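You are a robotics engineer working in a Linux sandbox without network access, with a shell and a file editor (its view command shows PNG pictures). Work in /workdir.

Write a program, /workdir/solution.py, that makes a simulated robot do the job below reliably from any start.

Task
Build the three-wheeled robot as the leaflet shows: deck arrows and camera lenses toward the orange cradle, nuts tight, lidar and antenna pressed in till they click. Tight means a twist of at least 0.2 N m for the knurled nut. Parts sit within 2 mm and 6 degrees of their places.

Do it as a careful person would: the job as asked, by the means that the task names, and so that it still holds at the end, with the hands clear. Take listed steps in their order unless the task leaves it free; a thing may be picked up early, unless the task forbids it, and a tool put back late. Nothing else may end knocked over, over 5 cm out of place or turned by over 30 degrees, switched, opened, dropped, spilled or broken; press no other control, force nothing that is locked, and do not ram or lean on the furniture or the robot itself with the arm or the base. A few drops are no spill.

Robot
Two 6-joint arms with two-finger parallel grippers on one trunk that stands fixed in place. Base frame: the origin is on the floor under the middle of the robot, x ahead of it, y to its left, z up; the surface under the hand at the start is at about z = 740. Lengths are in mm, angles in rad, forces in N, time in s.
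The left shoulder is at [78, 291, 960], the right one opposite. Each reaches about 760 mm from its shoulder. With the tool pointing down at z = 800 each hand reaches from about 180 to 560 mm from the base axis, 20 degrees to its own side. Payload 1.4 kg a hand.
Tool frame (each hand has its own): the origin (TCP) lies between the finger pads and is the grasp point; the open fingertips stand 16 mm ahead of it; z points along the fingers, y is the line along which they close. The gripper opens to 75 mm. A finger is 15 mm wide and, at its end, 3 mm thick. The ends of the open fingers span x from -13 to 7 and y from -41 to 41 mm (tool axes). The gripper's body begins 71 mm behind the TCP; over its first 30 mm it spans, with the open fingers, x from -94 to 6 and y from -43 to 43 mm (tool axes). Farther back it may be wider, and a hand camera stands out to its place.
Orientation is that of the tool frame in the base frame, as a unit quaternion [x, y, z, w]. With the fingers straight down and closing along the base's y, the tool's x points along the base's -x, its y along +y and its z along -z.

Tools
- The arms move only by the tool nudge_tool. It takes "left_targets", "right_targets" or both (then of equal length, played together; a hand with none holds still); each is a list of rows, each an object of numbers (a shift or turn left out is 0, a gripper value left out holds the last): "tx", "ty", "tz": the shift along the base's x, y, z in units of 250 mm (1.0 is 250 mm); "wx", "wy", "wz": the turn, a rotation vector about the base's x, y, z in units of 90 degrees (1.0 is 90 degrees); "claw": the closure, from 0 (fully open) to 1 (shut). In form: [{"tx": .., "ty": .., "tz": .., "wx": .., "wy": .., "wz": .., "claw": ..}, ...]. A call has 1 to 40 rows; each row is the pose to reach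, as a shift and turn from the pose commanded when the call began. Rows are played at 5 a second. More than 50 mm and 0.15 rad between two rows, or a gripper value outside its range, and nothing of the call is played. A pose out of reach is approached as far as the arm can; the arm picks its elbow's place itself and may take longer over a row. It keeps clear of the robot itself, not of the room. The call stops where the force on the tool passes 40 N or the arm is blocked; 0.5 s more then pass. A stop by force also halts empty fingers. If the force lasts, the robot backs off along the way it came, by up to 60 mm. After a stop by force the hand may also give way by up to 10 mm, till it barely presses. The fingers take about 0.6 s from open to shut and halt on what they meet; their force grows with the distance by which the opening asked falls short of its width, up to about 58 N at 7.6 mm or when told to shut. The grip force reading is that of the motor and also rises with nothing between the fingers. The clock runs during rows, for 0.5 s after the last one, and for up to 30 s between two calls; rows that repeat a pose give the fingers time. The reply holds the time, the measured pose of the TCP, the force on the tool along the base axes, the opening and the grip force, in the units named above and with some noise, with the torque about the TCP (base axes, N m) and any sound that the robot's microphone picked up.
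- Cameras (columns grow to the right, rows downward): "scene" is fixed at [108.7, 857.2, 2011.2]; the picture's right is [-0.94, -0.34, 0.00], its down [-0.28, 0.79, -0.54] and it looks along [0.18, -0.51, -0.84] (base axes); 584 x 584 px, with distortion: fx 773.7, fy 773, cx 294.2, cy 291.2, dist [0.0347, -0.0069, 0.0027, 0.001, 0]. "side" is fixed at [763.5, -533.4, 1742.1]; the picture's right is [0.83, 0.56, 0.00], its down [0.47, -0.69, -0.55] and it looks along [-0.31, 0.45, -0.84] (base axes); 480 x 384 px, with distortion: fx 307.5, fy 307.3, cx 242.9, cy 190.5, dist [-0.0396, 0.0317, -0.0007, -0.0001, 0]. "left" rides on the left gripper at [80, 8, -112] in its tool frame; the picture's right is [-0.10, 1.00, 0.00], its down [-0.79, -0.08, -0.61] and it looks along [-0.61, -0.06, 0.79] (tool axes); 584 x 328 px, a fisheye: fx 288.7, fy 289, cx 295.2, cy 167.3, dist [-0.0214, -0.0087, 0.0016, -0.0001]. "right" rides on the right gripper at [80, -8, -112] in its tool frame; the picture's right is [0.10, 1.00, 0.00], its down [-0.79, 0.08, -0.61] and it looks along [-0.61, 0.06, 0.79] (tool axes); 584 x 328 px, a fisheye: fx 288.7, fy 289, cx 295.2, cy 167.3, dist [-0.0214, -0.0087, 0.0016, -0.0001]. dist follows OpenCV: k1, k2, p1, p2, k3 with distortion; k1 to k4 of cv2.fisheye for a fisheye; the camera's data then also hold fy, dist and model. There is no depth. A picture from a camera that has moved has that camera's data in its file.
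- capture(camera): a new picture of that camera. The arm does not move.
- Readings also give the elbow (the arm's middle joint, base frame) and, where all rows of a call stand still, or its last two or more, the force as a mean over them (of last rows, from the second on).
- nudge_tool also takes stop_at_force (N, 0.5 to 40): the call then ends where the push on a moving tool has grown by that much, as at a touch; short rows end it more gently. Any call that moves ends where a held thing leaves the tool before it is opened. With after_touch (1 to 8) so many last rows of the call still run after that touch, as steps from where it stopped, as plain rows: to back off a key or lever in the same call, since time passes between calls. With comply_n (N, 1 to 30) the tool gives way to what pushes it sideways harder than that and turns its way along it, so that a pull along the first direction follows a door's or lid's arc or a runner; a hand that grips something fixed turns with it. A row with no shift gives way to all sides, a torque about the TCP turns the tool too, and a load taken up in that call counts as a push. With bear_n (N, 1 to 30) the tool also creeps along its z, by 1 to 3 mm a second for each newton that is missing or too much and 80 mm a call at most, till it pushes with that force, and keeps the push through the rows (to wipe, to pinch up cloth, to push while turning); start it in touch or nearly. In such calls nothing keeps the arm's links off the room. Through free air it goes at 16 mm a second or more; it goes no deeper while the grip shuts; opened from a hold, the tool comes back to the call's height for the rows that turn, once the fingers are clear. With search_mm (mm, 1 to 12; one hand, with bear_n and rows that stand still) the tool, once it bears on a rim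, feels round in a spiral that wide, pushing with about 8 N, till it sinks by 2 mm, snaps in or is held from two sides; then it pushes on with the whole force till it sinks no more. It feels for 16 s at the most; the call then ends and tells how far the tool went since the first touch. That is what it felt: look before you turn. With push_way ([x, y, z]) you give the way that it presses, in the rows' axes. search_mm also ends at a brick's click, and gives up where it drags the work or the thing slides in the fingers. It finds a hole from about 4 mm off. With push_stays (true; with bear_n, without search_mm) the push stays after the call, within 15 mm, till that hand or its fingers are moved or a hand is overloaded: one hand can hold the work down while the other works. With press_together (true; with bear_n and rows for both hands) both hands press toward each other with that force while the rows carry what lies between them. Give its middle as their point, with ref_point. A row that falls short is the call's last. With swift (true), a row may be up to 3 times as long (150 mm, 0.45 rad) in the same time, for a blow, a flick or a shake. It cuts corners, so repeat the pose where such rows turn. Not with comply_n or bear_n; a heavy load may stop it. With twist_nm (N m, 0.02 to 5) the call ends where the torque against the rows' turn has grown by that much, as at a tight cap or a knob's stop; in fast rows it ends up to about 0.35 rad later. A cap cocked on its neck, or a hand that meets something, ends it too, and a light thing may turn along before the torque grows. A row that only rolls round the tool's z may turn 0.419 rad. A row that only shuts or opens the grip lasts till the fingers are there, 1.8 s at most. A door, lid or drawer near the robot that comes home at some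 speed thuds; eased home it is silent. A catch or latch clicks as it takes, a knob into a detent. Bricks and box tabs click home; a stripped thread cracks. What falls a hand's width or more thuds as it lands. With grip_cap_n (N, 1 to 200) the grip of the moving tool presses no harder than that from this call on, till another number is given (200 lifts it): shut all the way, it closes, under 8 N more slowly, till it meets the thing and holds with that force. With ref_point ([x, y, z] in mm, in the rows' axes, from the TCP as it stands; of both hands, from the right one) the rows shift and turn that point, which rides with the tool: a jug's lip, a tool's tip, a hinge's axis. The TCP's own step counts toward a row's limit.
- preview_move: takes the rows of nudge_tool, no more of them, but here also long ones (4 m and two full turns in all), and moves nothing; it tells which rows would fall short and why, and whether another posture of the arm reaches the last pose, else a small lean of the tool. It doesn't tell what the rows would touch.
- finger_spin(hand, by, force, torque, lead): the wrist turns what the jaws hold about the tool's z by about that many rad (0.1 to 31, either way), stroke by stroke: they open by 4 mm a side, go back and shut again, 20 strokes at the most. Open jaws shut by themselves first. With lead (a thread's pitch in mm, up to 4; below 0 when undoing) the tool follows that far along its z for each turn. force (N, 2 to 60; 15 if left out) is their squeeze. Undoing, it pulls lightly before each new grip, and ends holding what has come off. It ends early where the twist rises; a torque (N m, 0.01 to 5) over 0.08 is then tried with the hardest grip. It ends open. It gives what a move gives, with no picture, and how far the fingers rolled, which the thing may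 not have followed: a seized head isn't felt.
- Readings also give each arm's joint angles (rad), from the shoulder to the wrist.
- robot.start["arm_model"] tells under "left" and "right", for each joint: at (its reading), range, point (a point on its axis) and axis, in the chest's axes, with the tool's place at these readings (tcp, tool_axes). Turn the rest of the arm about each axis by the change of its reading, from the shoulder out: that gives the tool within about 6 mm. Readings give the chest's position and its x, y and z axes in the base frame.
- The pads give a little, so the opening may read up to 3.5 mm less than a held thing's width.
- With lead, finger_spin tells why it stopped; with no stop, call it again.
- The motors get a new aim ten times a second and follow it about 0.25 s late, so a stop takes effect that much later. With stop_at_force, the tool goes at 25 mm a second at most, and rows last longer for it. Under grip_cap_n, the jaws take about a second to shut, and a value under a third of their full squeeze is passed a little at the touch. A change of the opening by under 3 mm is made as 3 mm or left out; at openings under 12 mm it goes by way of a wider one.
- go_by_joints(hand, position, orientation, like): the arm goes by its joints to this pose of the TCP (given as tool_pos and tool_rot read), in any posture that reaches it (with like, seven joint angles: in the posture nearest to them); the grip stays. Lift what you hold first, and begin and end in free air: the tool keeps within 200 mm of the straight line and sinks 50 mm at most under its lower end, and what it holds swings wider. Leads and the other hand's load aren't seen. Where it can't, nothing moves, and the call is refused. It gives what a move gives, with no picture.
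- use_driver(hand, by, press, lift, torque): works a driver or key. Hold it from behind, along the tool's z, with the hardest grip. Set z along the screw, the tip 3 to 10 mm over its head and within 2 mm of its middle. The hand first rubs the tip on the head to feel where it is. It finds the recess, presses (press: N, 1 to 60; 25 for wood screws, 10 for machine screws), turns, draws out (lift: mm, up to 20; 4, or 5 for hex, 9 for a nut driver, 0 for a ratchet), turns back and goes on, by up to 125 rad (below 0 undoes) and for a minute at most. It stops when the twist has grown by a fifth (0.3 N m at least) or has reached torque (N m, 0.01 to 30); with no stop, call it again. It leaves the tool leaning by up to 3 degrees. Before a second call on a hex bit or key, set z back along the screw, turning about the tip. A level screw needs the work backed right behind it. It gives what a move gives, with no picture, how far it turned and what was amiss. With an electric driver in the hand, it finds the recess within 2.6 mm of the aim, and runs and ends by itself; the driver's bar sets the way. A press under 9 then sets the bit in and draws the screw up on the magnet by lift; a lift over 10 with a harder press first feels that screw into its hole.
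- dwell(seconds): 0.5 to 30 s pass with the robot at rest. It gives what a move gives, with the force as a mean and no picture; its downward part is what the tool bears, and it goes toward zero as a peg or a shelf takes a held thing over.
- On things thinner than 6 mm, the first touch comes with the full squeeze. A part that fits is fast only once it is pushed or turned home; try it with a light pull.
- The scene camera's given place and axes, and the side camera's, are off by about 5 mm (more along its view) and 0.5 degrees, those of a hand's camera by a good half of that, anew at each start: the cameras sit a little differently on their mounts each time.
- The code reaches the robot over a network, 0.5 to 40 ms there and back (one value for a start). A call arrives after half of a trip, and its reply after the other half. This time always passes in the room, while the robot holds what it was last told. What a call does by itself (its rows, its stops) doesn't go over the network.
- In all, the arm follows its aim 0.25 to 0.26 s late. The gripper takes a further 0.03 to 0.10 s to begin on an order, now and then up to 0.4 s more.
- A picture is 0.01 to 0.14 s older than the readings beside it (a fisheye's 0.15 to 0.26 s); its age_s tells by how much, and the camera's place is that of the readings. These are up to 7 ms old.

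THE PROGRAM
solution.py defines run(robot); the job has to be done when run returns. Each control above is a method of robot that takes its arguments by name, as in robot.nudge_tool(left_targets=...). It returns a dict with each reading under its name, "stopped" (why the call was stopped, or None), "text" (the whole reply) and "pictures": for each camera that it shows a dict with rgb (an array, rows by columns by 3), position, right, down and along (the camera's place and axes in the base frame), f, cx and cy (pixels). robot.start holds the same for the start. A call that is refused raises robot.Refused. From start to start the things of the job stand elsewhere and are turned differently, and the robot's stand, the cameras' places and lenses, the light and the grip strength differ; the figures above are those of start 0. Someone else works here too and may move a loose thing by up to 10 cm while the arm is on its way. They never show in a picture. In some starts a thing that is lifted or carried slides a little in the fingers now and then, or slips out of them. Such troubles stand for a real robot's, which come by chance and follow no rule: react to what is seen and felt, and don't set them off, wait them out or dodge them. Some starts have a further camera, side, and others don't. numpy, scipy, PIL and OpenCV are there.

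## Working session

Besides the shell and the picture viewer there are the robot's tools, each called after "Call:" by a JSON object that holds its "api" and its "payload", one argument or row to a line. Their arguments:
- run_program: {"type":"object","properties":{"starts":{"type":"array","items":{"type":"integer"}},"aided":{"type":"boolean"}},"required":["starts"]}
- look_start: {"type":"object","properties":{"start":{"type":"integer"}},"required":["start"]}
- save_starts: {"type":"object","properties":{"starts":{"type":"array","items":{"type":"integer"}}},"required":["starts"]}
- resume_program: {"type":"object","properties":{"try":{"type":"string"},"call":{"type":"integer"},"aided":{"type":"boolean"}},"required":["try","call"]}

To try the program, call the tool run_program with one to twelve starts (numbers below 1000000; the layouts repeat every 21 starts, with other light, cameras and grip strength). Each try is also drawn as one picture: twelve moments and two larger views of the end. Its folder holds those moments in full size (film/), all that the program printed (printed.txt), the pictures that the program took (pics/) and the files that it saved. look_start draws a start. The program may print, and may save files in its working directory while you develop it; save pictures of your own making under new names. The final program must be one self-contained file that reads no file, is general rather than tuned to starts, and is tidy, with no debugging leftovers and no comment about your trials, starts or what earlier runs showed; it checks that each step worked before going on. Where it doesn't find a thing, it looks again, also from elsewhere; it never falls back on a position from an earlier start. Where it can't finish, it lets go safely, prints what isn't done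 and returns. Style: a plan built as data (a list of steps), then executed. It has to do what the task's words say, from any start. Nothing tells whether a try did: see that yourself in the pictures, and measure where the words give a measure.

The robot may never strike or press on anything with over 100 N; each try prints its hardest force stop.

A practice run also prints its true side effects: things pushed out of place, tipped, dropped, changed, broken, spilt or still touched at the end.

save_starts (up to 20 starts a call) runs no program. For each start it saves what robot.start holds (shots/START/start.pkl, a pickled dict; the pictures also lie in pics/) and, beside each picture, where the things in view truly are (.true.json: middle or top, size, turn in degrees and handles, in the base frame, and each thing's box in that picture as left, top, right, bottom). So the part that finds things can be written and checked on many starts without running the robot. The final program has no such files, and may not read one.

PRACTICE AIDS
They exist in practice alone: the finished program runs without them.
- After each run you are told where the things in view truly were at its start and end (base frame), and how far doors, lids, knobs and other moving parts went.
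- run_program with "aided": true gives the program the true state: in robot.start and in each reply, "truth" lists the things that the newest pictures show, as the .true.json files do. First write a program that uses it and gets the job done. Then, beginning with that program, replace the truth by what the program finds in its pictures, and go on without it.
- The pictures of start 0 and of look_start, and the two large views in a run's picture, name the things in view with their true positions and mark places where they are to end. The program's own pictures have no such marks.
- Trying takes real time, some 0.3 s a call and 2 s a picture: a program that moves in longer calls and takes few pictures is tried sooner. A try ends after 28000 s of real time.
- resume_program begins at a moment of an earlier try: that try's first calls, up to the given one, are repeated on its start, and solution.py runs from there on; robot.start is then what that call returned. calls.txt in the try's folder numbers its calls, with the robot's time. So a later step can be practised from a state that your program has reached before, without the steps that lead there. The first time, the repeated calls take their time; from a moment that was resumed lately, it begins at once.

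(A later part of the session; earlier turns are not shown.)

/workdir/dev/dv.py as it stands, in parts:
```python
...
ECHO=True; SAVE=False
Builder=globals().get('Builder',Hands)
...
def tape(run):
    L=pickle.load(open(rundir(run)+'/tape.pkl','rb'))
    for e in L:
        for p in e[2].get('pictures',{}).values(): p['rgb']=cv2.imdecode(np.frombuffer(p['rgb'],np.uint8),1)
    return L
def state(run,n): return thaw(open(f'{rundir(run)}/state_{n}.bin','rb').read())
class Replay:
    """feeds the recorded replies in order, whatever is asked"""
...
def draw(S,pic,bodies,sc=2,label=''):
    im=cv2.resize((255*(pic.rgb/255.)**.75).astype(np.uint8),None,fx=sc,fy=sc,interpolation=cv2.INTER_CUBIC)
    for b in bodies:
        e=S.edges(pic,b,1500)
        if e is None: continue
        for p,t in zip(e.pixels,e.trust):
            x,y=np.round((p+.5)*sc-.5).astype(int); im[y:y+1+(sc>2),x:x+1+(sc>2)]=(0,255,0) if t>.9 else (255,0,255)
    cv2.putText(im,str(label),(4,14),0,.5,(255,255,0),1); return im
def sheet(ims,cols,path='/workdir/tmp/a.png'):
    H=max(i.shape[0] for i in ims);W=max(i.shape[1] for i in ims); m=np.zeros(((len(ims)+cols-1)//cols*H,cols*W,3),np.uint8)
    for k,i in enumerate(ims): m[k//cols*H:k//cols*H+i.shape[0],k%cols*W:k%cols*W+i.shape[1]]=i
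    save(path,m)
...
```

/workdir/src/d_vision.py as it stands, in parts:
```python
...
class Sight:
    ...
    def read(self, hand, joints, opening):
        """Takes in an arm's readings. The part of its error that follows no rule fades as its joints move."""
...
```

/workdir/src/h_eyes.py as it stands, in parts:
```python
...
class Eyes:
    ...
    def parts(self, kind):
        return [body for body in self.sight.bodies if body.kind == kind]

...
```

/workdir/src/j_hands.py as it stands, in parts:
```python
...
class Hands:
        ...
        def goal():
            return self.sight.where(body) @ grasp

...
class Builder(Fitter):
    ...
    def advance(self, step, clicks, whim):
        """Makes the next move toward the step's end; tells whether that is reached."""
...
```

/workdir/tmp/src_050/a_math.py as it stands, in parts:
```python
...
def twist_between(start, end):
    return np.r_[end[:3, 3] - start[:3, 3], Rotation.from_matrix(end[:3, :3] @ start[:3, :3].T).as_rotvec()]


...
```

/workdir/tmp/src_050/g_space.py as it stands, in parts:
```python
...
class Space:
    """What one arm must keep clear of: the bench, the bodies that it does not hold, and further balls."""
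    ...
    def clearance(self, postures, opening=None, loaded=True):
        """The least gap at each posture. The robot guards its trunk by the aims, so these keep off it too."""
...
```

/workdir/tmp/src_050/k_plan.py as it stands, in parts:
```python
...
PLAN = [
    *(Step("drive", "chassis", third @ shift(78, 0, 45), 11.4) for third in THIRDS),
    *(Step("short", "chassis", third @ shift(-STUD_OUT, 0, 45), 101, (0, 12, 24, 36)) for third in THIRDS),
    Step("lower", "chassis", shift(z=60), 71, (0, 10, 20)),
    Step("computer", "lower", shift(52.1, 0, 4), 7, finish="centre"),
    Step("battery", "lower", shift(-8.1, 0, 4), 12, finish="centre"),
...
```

```bash
cd /workdir && cat src/i_grasps.py; grep -a "^\[6[01][0-9] " runs/051_start7/notes.txt | grep -av "   fit" | cut -c1-200
```

```text
# ---------------------------------------------------------------- grasps and moves

HOVER, DETOUR, GRAZE = 45.0, 2.5, -2.0
NUT_WIDTH, NUT_FREE, NUT_LIFT = 26.2, 37.5, 5.3
ACROSS = turn("z", np.pi / 2)
PAD = np.array([(4.9, 13.3), (-3.6, 13.3), (-22, -8), (4.9, -8)])
LOW_BALLS = np.array([(82, 0, -115, 18), (5, 0, 14.5, 1.5), (-3, 0, 14.5, 1.5), (-85, 0, -66, 14), (-44, 0, -165, 35)])
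PINCHES = turn("y", np.pi - radians(np.arange(42, 63, 2))) @ shift(4.6, 0, -14.3)
# Tool poses of a hand that lies on its side, from the point on which the back of its lower fingertip rests.
PAW_OPENING = 56.0
PAWS = np.array([turn("y", np.pi - lean) @ turn("z", side * np.pi / 2) @ shift(-1, side * (PAW_OPENING + 5) / 2, -15.5)
                 for lean in radians(np.arange(50, 81, 5)) for side in (-1, 1)])
# Tool poses from a nut's foot, with the pads centred on the knurl and the fingertips just above the deck.
TWIRLS = np.array([shift(-4.3, 0, 4.5 + 16 * np.cos(lean) + 6.6 * np.sin(lean)) @ turn("y", np.pi - lean)
                   for lean in radians(np.arange(0, 61, 7.5))])

# Pairs of faces that the pads can take: the frame between them, whose y is the line of closing, their distance,
# their half sizes along x and z, and a cost for a poor hold or a poor view. A cylinder has one half size of 0.
HANDLES = {
    "drive": [(np.eye(4), 35.1, 13.5, 14.4, 0),
              *((shift(30.8) @ turn("x", roll), 54, 9.5, 0, 0.7) for roll in radians(np.arange(-63, 64, 9)))],
    "short": [(np.eye(4), 14, 0, 15, 0), (SIDES[0], 30, 5, 5, 0)],
    "long": [(np.eye(4), 14, 0, 25, 0), (SIDES[0], 50, 5, 5, 0)],
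    "lower": [(shift(-8.1, 0, 10) @ ACROSS, 42.4, 39, 6, 0), (shift(52.1, 0, 7.5) @ ACROSS, 40.4, 31, 3.5, 0),
              (shift(52.1, 0, 7.5), 62.4, 20, 3.5, 0), *((shift(-8.1, y, 10), 2.3, 12, 6, 2) for y in (-38.1, 38.1))],
    "upper": [*((shift(z=10.5) @ way, 37, 0, 6.5, 0) for way in ROUND[:12]),
              (shift(57.9, 0, 7.5) @ ACROSS, 30.3, 36, 3.5, 0)],
    "nut": [(shift(z=11.65), NUT_WIDTH, 0, 5.3, 0)],
    "battery": [(shift(z=15) @ ACROSS, 35.3, 35.5, 15, 0), (shift(z=15), 71, 17.6, 15, 0)],
    "computer": [(shift(z=8.35) @ ACROSS, 33, 27.6, 8.35, 0), (shift(z=8.35), 55.2, 16.5, 8.35, 0)],
    "stereo": [(shift(z=13.8) @ ACROSS, 23, 14, 13.8, 2.2), (shift(z=13.8), 65.1, 11.5, 13.8, 0)],
    "lidar": [(shift(z=32.8), 46.2, 0, 10.5, 0)],
    "antenna": [(shift(z=48), 8.3, 0, 20, 0)],
}


class Grasps:
    """The tool poses, in a part's frame, at which the pads hold it firmly and nothing else of the hand touches it."""

    def __init__(self, kind):
        shape, found, pad = SHAPES[kind], [], ConvexHull(PAD).equations
        leans = turn("y", np.pi + radians(np.arange(-135, 136, 7.5)))
        for frame, width, half_x, half_z, poor in HANDLES[kind]:
            face = np.mgrid[-half_x:half_x + 0.1:1.5, 0:1, -half_z:half_z + 0.1:0.5].reshape(3, -1).T
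            heights = np.linspace(-half_z, half_z, 2 * int(half_z / 6) + 3) if half_z else [0]
            anchors = [(0, 0, z) for z in heights]
            anchors += [(x, 0, half_z / 2) for x in (5 - half_x, half_x - 5) if half_x > 15]
            depths = shift(z=[-4.5, -8, -11.5] if half_x * half_z == 0 else [-7.5, -11])
            for depth, anchor in itertools.product(depths, pose(at=anchors)):
                tools = (anchor @ leans[:, None] @ HALF_TURNS @ depth).reshape(-1, 4, 4)
                points = carry(inverse(tools), face)[..., ::2]
                touch = (points @ pad[:, :2].T + pad[:, 2] < 0).all(-1)[..., None]
                count = touch.sum(1) + 1e-6
                middle = (points * touch).sum(1) / count
                extent = np.sqrt(((points - middle[:, None]) ** 2 * touch).sum((1, 2)) / count[:, 0])
                tools = frame @ tools
                balls = placed(tools, hand_balls("left", width + 5))
                gap = (shape.distance(balls[..., :3].reshape(-1, 3)).reshape(len(tools), -1) - balls[..., 3]).min(1)
                lever = norm(tools[:, :3, 3] + 7 * tools[:, :3, 2] - shape.middle, axis=1)
                cost = ((3.5 / np.maximum(extent, 0.1)) ** 2 + (lever / 40) ** 2 + (max(width - 55, 0) / 9) ** 2
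                        + 2 * abs(frame[2, 1]) + poor)
                found += [(tools[k], width, cost[k]) for k in np.flatnonzero((extent > 1.9) & (gap > 0.5))]
        tools, widths, costs = (np.array(column) for column in zip(*found))
        signs = ((KINDS[kind].turns[:, None] @ tools) * np.sqrt(np.arange(2, 18)).reshape(4, 4)).sum((2, 3)).min(0)
        unlike = np.unique(signs.round(5), return_index=True)[1]
        self.tools, self.widths, self.costs = tools[unlike], widths[unlike], costs[unlike]


@dataclass
class Move:
    """One pick and one put of a part: at its seat if final, else on the bench."""
    arm: Arm
    grasp: np.ndarray
    width: float
    target: np.ndarray
    final: bool
    cost: float = 0  #dbg


@dataclass
class Stroke:
    """A turn of the hand round a nut: its first pose from the nut's foot, the angle, and where on that it comes down.

    On the way back the open fingers are lifted so as to pass over whatever stands beside the nut.
    """
    arm: Arm
    first: np.ndarray
    span: float
    entry: float
    lift: float


class Planner:
    """Chooses hand and grasp for taking a part to its seat, or to a spot on the bench from which that is easier."""

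    def __init__(self, rig):
        self.rig, self.sight, self.grasps = rig, rig.sight, {kind: Grasps(kind) for kind in HANDLES}

    def costs(self, body, frames, grasps, widths, rise=HOVER, careful=True, stretch=8):
        """For each arm, part frame and grasp, how awkward it is to come down on the part from that far above."""
        tools = frames[:, None] @ grasps
        low = (tools[..., 2, :] @ np.c_[LOW_BALLS[:, :3], np.ones(len(LOW_BALLS))].T - LOW_BALLS[:, 3]).min(-1)
        index = np.nonzero((low > BENCH + GRAZE) & (tools[..., 2, 2] < 0.05) & (abs(tools[..., 2, 1]) < 0.7))
        costs = np.full((2, *tools.shape[:2]), np.inf)
        for arm, cost in zip(self.rig.arms.values(), costs):
            ends = arm.joints_for(shift(z=[0, rise])[:, None] @ tools[index])
            cost[index] = arm.strain(ends).mean(0) + 0.8 * (1 + tools[index][:, 2, 2]) + 2 * tools[index][:, 2, 1] ** 2
            elbow = np.nan_to_num(ends[..., 2]).min(0)
            cost[index] += stretch * (np.maximum(1.05 - elbow, 0) ** 2 + np.maximum(1.4 - elbow, 0) ** 2 / 25)
            if careful:
                space, gaps = Space(arm, skip=[body]), np.where(np.isfinite(cost), FAR, GRAZE)
                heights = rise * np.linspace(0, 1, 3 + int(rise / 40)) ** 1.5
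                for height, width in itertools.product(heights, set(widths)):
                    clear = np.argwhere((gaps > GRAZE) & (widths == width))
                    for first in range(0, len(clear), 250):
                        chunk = tuple(clear[first:first + 250].T)
                        postures = arm.joints_for(backed(tools[chunk], height))
                        found = space.clearance(postures, min(width + 7, OPEN), loaded=False)
                        gaps[chunk] = np.minimum(gaps[chunk], np.nan_to_num(found, nan=GRAZE))
                cost += np.where(gaps > GRAZE, np.maximum(6 - gaps, 0) ** 2 / 14 + 8 * np.maximum(1 - gaps, 0), np.inf)
        return costs

    def stances(self, body):
        """The ways to put the part on the bench: upright, and if it is not upright now, also on its nearest side.

        A part that has tumbled may be put down most of the way to either, since it falls the rest of the way by itself.
        """
        known, frame = KINDS[body.kind], self.sight.where(body)
        stances = ROUND[:max(len(ROUND) // len(known.turns), 1)] @ known.stances[0]
        if body.kind not in DECKS and (frame @ known.turns)[:, 2, 2].max() < 0.7:
            ups = np.array(SIDES)[:, 2, :3]
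            side = (ups @ frame[2, :3] - np.ptp(body.shape.corners @ ups.T, axis=0) / 100).argmax()
            tilts = radians([118, 60, -60, -118] if frame[2, 2] < -0.7 else [27]) if known.tumbles else ()
            tilted = [ROUND[::2] @ known.stances[0] @ pose(spin(tilt * np.cross(ups[side], UP))) for tilt in tilts]
            stances = np.concatenate([stances, ROUND[::3] @ SIDES[side], *tilted])
        stances = stances @ shift(*-body.shape.middle)
        return shift(z=-carry(stances, body.shape.corners)[..., 2].min(1)) @ stances

    def spots(self, body):
        """Part frames at free places, indexed by place and stance, then by turns that don't matter; and their costs."""
        sight, shape, turns, stances = self.sight, body.shape, KINDS[body.kind].turns, self.stances(body)
        places = np.mgrid[215:620:13, -600:600:13, 0:1].reshape(3, -1).T + np.r_[sight.random.uniform(0, 13, 2), BENCH]
        if body.kind in DECKS:
            on_racks = DECK_RACKS.repeat(40, 0) + sight.random.uniform(-1, 1, (80, 3)) * (28, 24, 0)
            places[:80] = carry(sight.station, on_racks)
        reach = norm(carry(stances, shape.edge_points)[..., :2], axis=2).max()
        disc = np.mgrid[-96:97:12, -96:97:12, 9:10].reshape(3, -1).T
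        disc = np.vstack([disc[norm(disc[:, :2], axis=1) < reach], *carry(ROUND, [(reach, 0, 9), (reach, 0, 60)])])
        balls = placed(pose(at=places), np.c_[disc, np.zeros(len(disc))])
        room = Space(self.rig.arms["left"], skip=[body]).gaps(balls, floor=1).min(1)
        room[:80] *= 2 if body.kind in DECKS else 1
        room[~sight.on_bench(places, reach + 25)] = 0
        far = np.array([norm((places - arm_base(hand))[:, :2], axis=1) for hand in HANDS])
        chosen, free = [], room > 6.5
        for distance in [far.max(0), *far] * 6:
            if free.any():
                chosen.append(np.where(free, abs(distance - 400) / 10 - np.minimum(room, 25), np.inf).argmin())
                free &= norm(places - places[chosen[-1]], axis=1) > 30 + 3 * len(chosen)
        frames = pose(at=places[chosen])[:, None, None] @ stances[:, None] @ turns
        return frames.reshape(-1, len(turns), 4, 4), np.repeat(np.maximum(25 - room[chosen], 0) / 15, len(stances))

    def plan(self, body, seats, seat_costs, rise, whim):
        """The first move of the cheapest way to any of these seat frames; None if there is no way from where it is.

        The costs of the picks are blurred by the whim, so that a further try is not the same as the last.
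        """
        grasps, turns = self.grasps[body.kind], KINDS[body.kind].turns
        picks = self.costs(body, self.sight.where(body) @ turns, grasps.tools, grasps.widths)
        picks += whim * self.sight.random.random(picks.shape) + whim * self.sight.random.random((2, 1, 1))
        puts = self.costs(body, seats, grasps.tools, grasps.widths, rise, stretch=50) + seat_costs[..., None]
        ranks = [(costs.min((0, 1)) + grasps.costs) for costs in (picks, puts)]
        if not np.isfinite(ranks[0]).any():
            return None
        direct = (picks.min(1) + puts.min(1)).min(0) + grasps.costs
        direct = np.minimum(direct, 1000 + self.sight.random.random(len(direct)))
        chosen = np.unique([np.argsort(rank)[:150] for rank in (*ranks, direct)])
        picks, puts, effort = picks[..., chosen], puts[..., chosen], grasps.costs[chosen]
        tools, widths = grasps.tools[chosen], grasps.widths[chosen]
        taken, seated = picks.min(1) + effort, puts.min(1)
        onward = seated
        if (taken + seated).min() >= ranks[0].min() + ranks[1].min() + DETOUR:
            spots, spot_costs = self.spots(body)
            rests, checked = np.zeros((2, len(spots), len(chosen))), {}
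            for spot, frames in enumerate(spots):
                rests[:, spot] = self.costs(body, frames, tools, widths, careful=False).min(1)
            while len(spots):
                onward = seated
                for _ in range(2):
                    values = (rests + (onward + effort)[:, None]).min((0, 2)) + spot_costs + DETOUR
                    detours = rests + values[:, None]
                    onward = np.minimum(seated, detours.min(1))
                side, grasp = np.unravel_index((taken + onward).argmin(), taken.shape)
                spot = detours[side, :, grasp].argmin()
                if spot in checked or seated[side, grasp] <= onward[side, grasp]:
                    break
                checked[spot] = self.costs(body, spots[spot], tools, widths)
                rests[:, spot] = checked[spot].min(1)
        total = taken + onward
        note("plan", body.kind, "direct", (taken + seated).min(), "best", total.min(), "pick", ranks[0].min(), "seat", ranks[1].min())  #dbg
        if not np.isfinite(total).any():
            return None
        side, grasp = np.unravel_index(total.argmin(), total.shape)
        final = seated[side, grasp] <= onward[side, grasp]
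        target = seats[puts[side, :, grasp].argmin()] if final else spots[spot, checked[spot][side, :, grasp].argmin()]
        spun = turns[picks[side, :, grasp].argmin()]
        return Move(self.rig.arms[HANDS[side]], spun @ tools[grasp], widths[grasp], target @ inverse(spun), final)

    def stroke(self, body, seat, whim):
        """A long and easy clockwise turn of the nut; the whim makes it another one."""
        frames, arms = pose(at=seat[:3, 3]) @ np.tile(ROUND[::-1], (2, 1, 1)), list(self.rig.arms.values())
        starts, turns, returns, entries = (
            self.costs(body, shift(z=lift) @ frames, TWIRLS, np.full(len(TWIRLS), width), rise, stretch=stretch)
            for lift, width, rise, stretch in (
                (0, NUT_FREE - 1, 8, 0), (0, NUT_WIDTH - 5, 8, 100),
                (NUT_LIFT, NUT_FREE - 6, 8, 100), (NUT_LIFT, NUT_FREE - 6, HOVER + 8, 8)))
        rolls = np.array([arm.joints_for(frames[:, None] @ TWIRLS)[..., 5] for arm in arms])
        costs = np.where(abs(rolls) < 1.27, (turns + returns) / 2, np.inf) + 30 * (TWIRLS[:, 2, 2] > -0.68)
        costs += whim * self.sight.random.random((2, 1, len(TWIRLS)))
        best, starts = (np.inf, None), np.minimum(starts, 30)
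        for count in range(2, 11 - 2 * whim):
            start, whole, downs = (sliding_window_view(part, count + 1, 1) for part in (starts, costs, entries))
            downs = downs + abs(np.arange(count + 1) - count / 2) / 2
            effort = (start[..., :3].mean(-1) + whole.mean(-1) + downs.min(-1) / 4 + 7) / count
            choice = np.unravel_index(effort.argmin(), effort.shape)
            if effort[choice] < best[0]:
                best = effort[choice], (*choice, count * radians(15), downs[choice].argmin() * radians(15))
        if not best[1]:
            raise Trouble(f"no hand can turn the {body.name}")
        side, start, lean, span, entry = best[1]
        arm, first = arms[side], ROUND[-1 - start % len(ROUND)] @ TWIRLS[lean]
        postures = arm.joints_for(pose(at=seat[:3, 3]) @ turn("z", np.linspace(0, -span, 30)) @ first)
        space = Space(arm, skip=[body])
        gap = min(space.clearance(postures, NUT_FREE + more, loaded=False).min() for more in (0, 4, 8))
        note("stroke cost", best[0], "start", starts[side, start:start + 3, lean], "whole", costs[side, start:start + int(span / 0.26) + 1, lean], gap)  #dbg
        return Stroke(arm, first, span, entry, NUT_LIFT * (gap < 2.5))

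    def haul(self, body, whim):
        """The arm, a pinch on the part's near end however askew, its width, and a free way to drag it nearer."""
        frame, tools, sizes = self.sight.where(body), [], []
        points = carry(frame, body.shape.edge_points)
        heights = BENCH + np.maximum(np.array([0.6, 0.75, 0.9]) * np.ptp(points[:, 2]), 13)
        headings = turn("z", radians(np.arange(-90, 91, 6)))
        for heading, bite, height in itertools.product(headings, (5, 7, 9, 12, 16), heights):
            along, across = (points @ heading[:3, :2]).T
            tip = along[abs(across - (across.max() + across.min()) / 2) > np.ptp(across) / 2 - 0.7].min() + bite
            low, high = np.percentile(across[along < tip + 4], (0, 100))
            if high - low < OPEN - 7:
                tools += list(heading @ shift(tip, (low + high) / 2, height) @ PINCHES)
                sizes += [(4 * np.ceil((high - low) / 4), bite)] * len(PINCHES)
        tools, (widths, bites) = np.reshape(tools, (-1, 4, 4)), np.reshape(sizes, (-1, 2)).T
        costs = self.costs(body, UPRIGHT, tools, widths, stretch=2)[:, 0]
        costs += 120 / bites + (np.maximum(widths - 52, 0) / 7) ** 2
        if not np.isfinite(costs).any():
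            return None
        side, best = np.unravel_index((costs + whim * self.sight.random.random(costs.shape)).argmin(), costs.shape)
        arm = self.rig.arms[HANDS[side]]
        ways, costs = self.ways(arm, body)
        stages = pose(at=ways[:, None] * np.linspace(0.25, 1, 4)[:, None]).reshape(-1, 4, 4)
        efforts = self.costs(body, stages, tools[[best]], widths[[best]], 10, stretch=0)[side].reshape(len(ways), -1)
        note("haul", arm.hand, "bite", bites[best], "width", widths[best], "lean", np.degrees(np.arccos(-tools[best][2, 2])), np.degrees(arm.joints_for(tools[best])))  #dbg
        way = ways[(costs + np.minimum(efforts, 100).mean(1)).argmin()]
        return arm, inverse(frame) @ tools[best], widths[best], way

    def ways(self, arm, body):
        """Ways over the bench that bring the part nearer to the arm, and their costs."""
        frame = self.sight.where(body)
        points, middle = carry(frame, body.shape.edge_points), carry(frame, body.shape.middle)
        out, ball = arm.outward(middle), np.r_[middle, norm((points - middle)[:, :2], axis=1).max()]
        ways = carry(turn("z", radians(np.arange(-75, 76, 15))), np.outer((-35, -55, -80), out)).reshape(-1, 3)
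        stages = pose(at=ways[:, None] * np.linspace(0.25, 1, 4)[:, None])
        room = Space(arm, skip=[body]).gaps(placed(stages, ball[None]), floor=1)
        return ways, np.maximum(8 - room, 0).max((1, 2)) + ways @ out / 4

    def paw(self, body, whim):
        """The arm, a tool pose at which one finger rests on the part's top, and a free way to draw it nearer."""
        frame, choices = self.sight.where(body), []
        middle, top = carry(frame, body.shape.middle), carry(frame, body.shape.corners)[:, 2].max()
        for arm in self.rig.arms.values():
            out, (ways, costs), space = arm.outward(middle), self.ways(arm, body), Space(arm, skip=[body])
            spots = np.r_[middle[:2], top] - np.outer((0, 5, 10, 15), out)
            solid = body.shape.distance(carry(inverse(frame), spots - 3 * UP - 7 * out)) < 0.5
            headings = turn("z", np.arctan2(out[1], out[0]) + radians([-12, 0, 12]))
            for spot, heading in itertools.product(spots[solid] if solid.any() else spots[:1], headings):
                tools = pose(at=spot) @ heading @ PAWS
                for tool in tools[np.isfinite(arm.strain(arm.joints_for(tools)))]:
                    postures = arm.joints_for(pose(at=[[HOVER * UP, 0 * UP, way / 2, way] for way in ways]) @ tool)
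                    gaps = np.nan_to_num(space.clearance(postures.reshape(-1, 6), PAW_OPENING), nan=GRAZE)
                    gaps = gaps.reshape(len(ways), -1).min(1)
                    total = costs + np.where(gaps > 0, np.maximum(14 - gaps, 0) ** 2 / 8, np.inf)
                    total += arm.strain(postures).max(1) + norm((spot - middle)[:2]) / 10
                    total += whim * self.sight.random.random()
                    choices.append((total.min(), arm, inverse(frame) @ tool, ways[total.argmin()]))
        cost, *choice = min(choices, key=lambda choice: choice[0], default=[np.inf])
        note("paw", cost, len(choices), choice and (choice[0].hand, np.degrees(choice[0].joints_for(frame @ choice[1])), choice[2]))  #dbg
        return choice if np.isfinite(cost) else None

    def spot_for(self, arm):
        """Where the arm can set down what it holds."""
        body = arm.load
        spots, spot_costs = self.spots(body)
        frames, grasp, side = spots.reshape(-1, 4, 4), inverse(self.sight.belief.values[body]), HANDS.index(arm.hand)
        for careful in (True, False):
            costs = self.costs(body, frames, grasp[None], np.array([arm.opening]), careful=careful)[side, :, 0]
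            if np.isfinite(costs).any():
                return frames[(costs + spot_costs.repeat(spots.shape[1])).argmin()]
        raise Trouble(f"there is no place to set the {body.name} down")
[605 1047s] pick miss [ 1.21 -1.32 -0.79  0.19  0.    0.06] above 20.92 opening 75.00
[607 1048s] gripped 65.30 65.10 50.40
[610 1051s]   see (0.77) 2.60 0.73
[610 1052s]   see (0.77) 2.85 0.72
[610 1053s]   see (0.85) 6.10 0.75
[611 1058s] TEXT (stopped in row 23 (right hand): the force on the tool passed its limit at 101 N (the readings are from after the stop); the commanded pose is now the measured one)
[611 1058s] TROUBLE the right arm was stopped: stopped in row 23 (right hand): the force on the tool passed its limit at 101 N (the readings are from after the stop); the commanded pose is now the mea
[617 1064s]   see (0.82) 1.15 0.80
[617 1064s]   see (0.80) 3.18 0.74
[617 1064s]   see (0.89) 5.77 0.80
[617 1064s] TROUBLE there is no place to set the stereo camera down 
```

```bash
cd /workdir && cat > tmp/k2.py <<'EOF'
exec(open('/workdir/dev/dv.py').read()); ECHO=False
np.set_printoptions(precision=1,suppress=True,linewidth=200)
L=tape('051_7')
E=state('051_7',594); S=E.sight; E.rig.robot=Replay(L,594,610); E.rig.troubles=(Trouble,)
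B=Builder(E)
tr=travel
def travel(arm,goal,opening=None):
    print('travel',arm.hand,np.degrees(goal),Space(arm).clearance(goal[None]), arm.load and twist_between(np.eye(4),S.belief.values[arm.load]))
    tr(arm,goal,opening)
try:
    B.advance(PLAN[18],0,1); B.advance(PLAN[18],0,1)
except Replay.End: pass
b=E.parts('stereo')[0]
sheet([draw(S,p,[b],2) for p in E.album[-2:]],1)
EOF
python tmp/k2.py
```

```text
travel left [-10.4  57.6  58.7  71.5  31.2  45.9] [36.] None
travel right [ 37.1  57.9  69.9  15.6 -40.5 -39.2] [24.7] None
travel right [-11.1  40.7 143.2 -75.4 -10.3  -2.3] [-5.2] [22.7 -1.  20.7 -2.5  0.   1.9]
```

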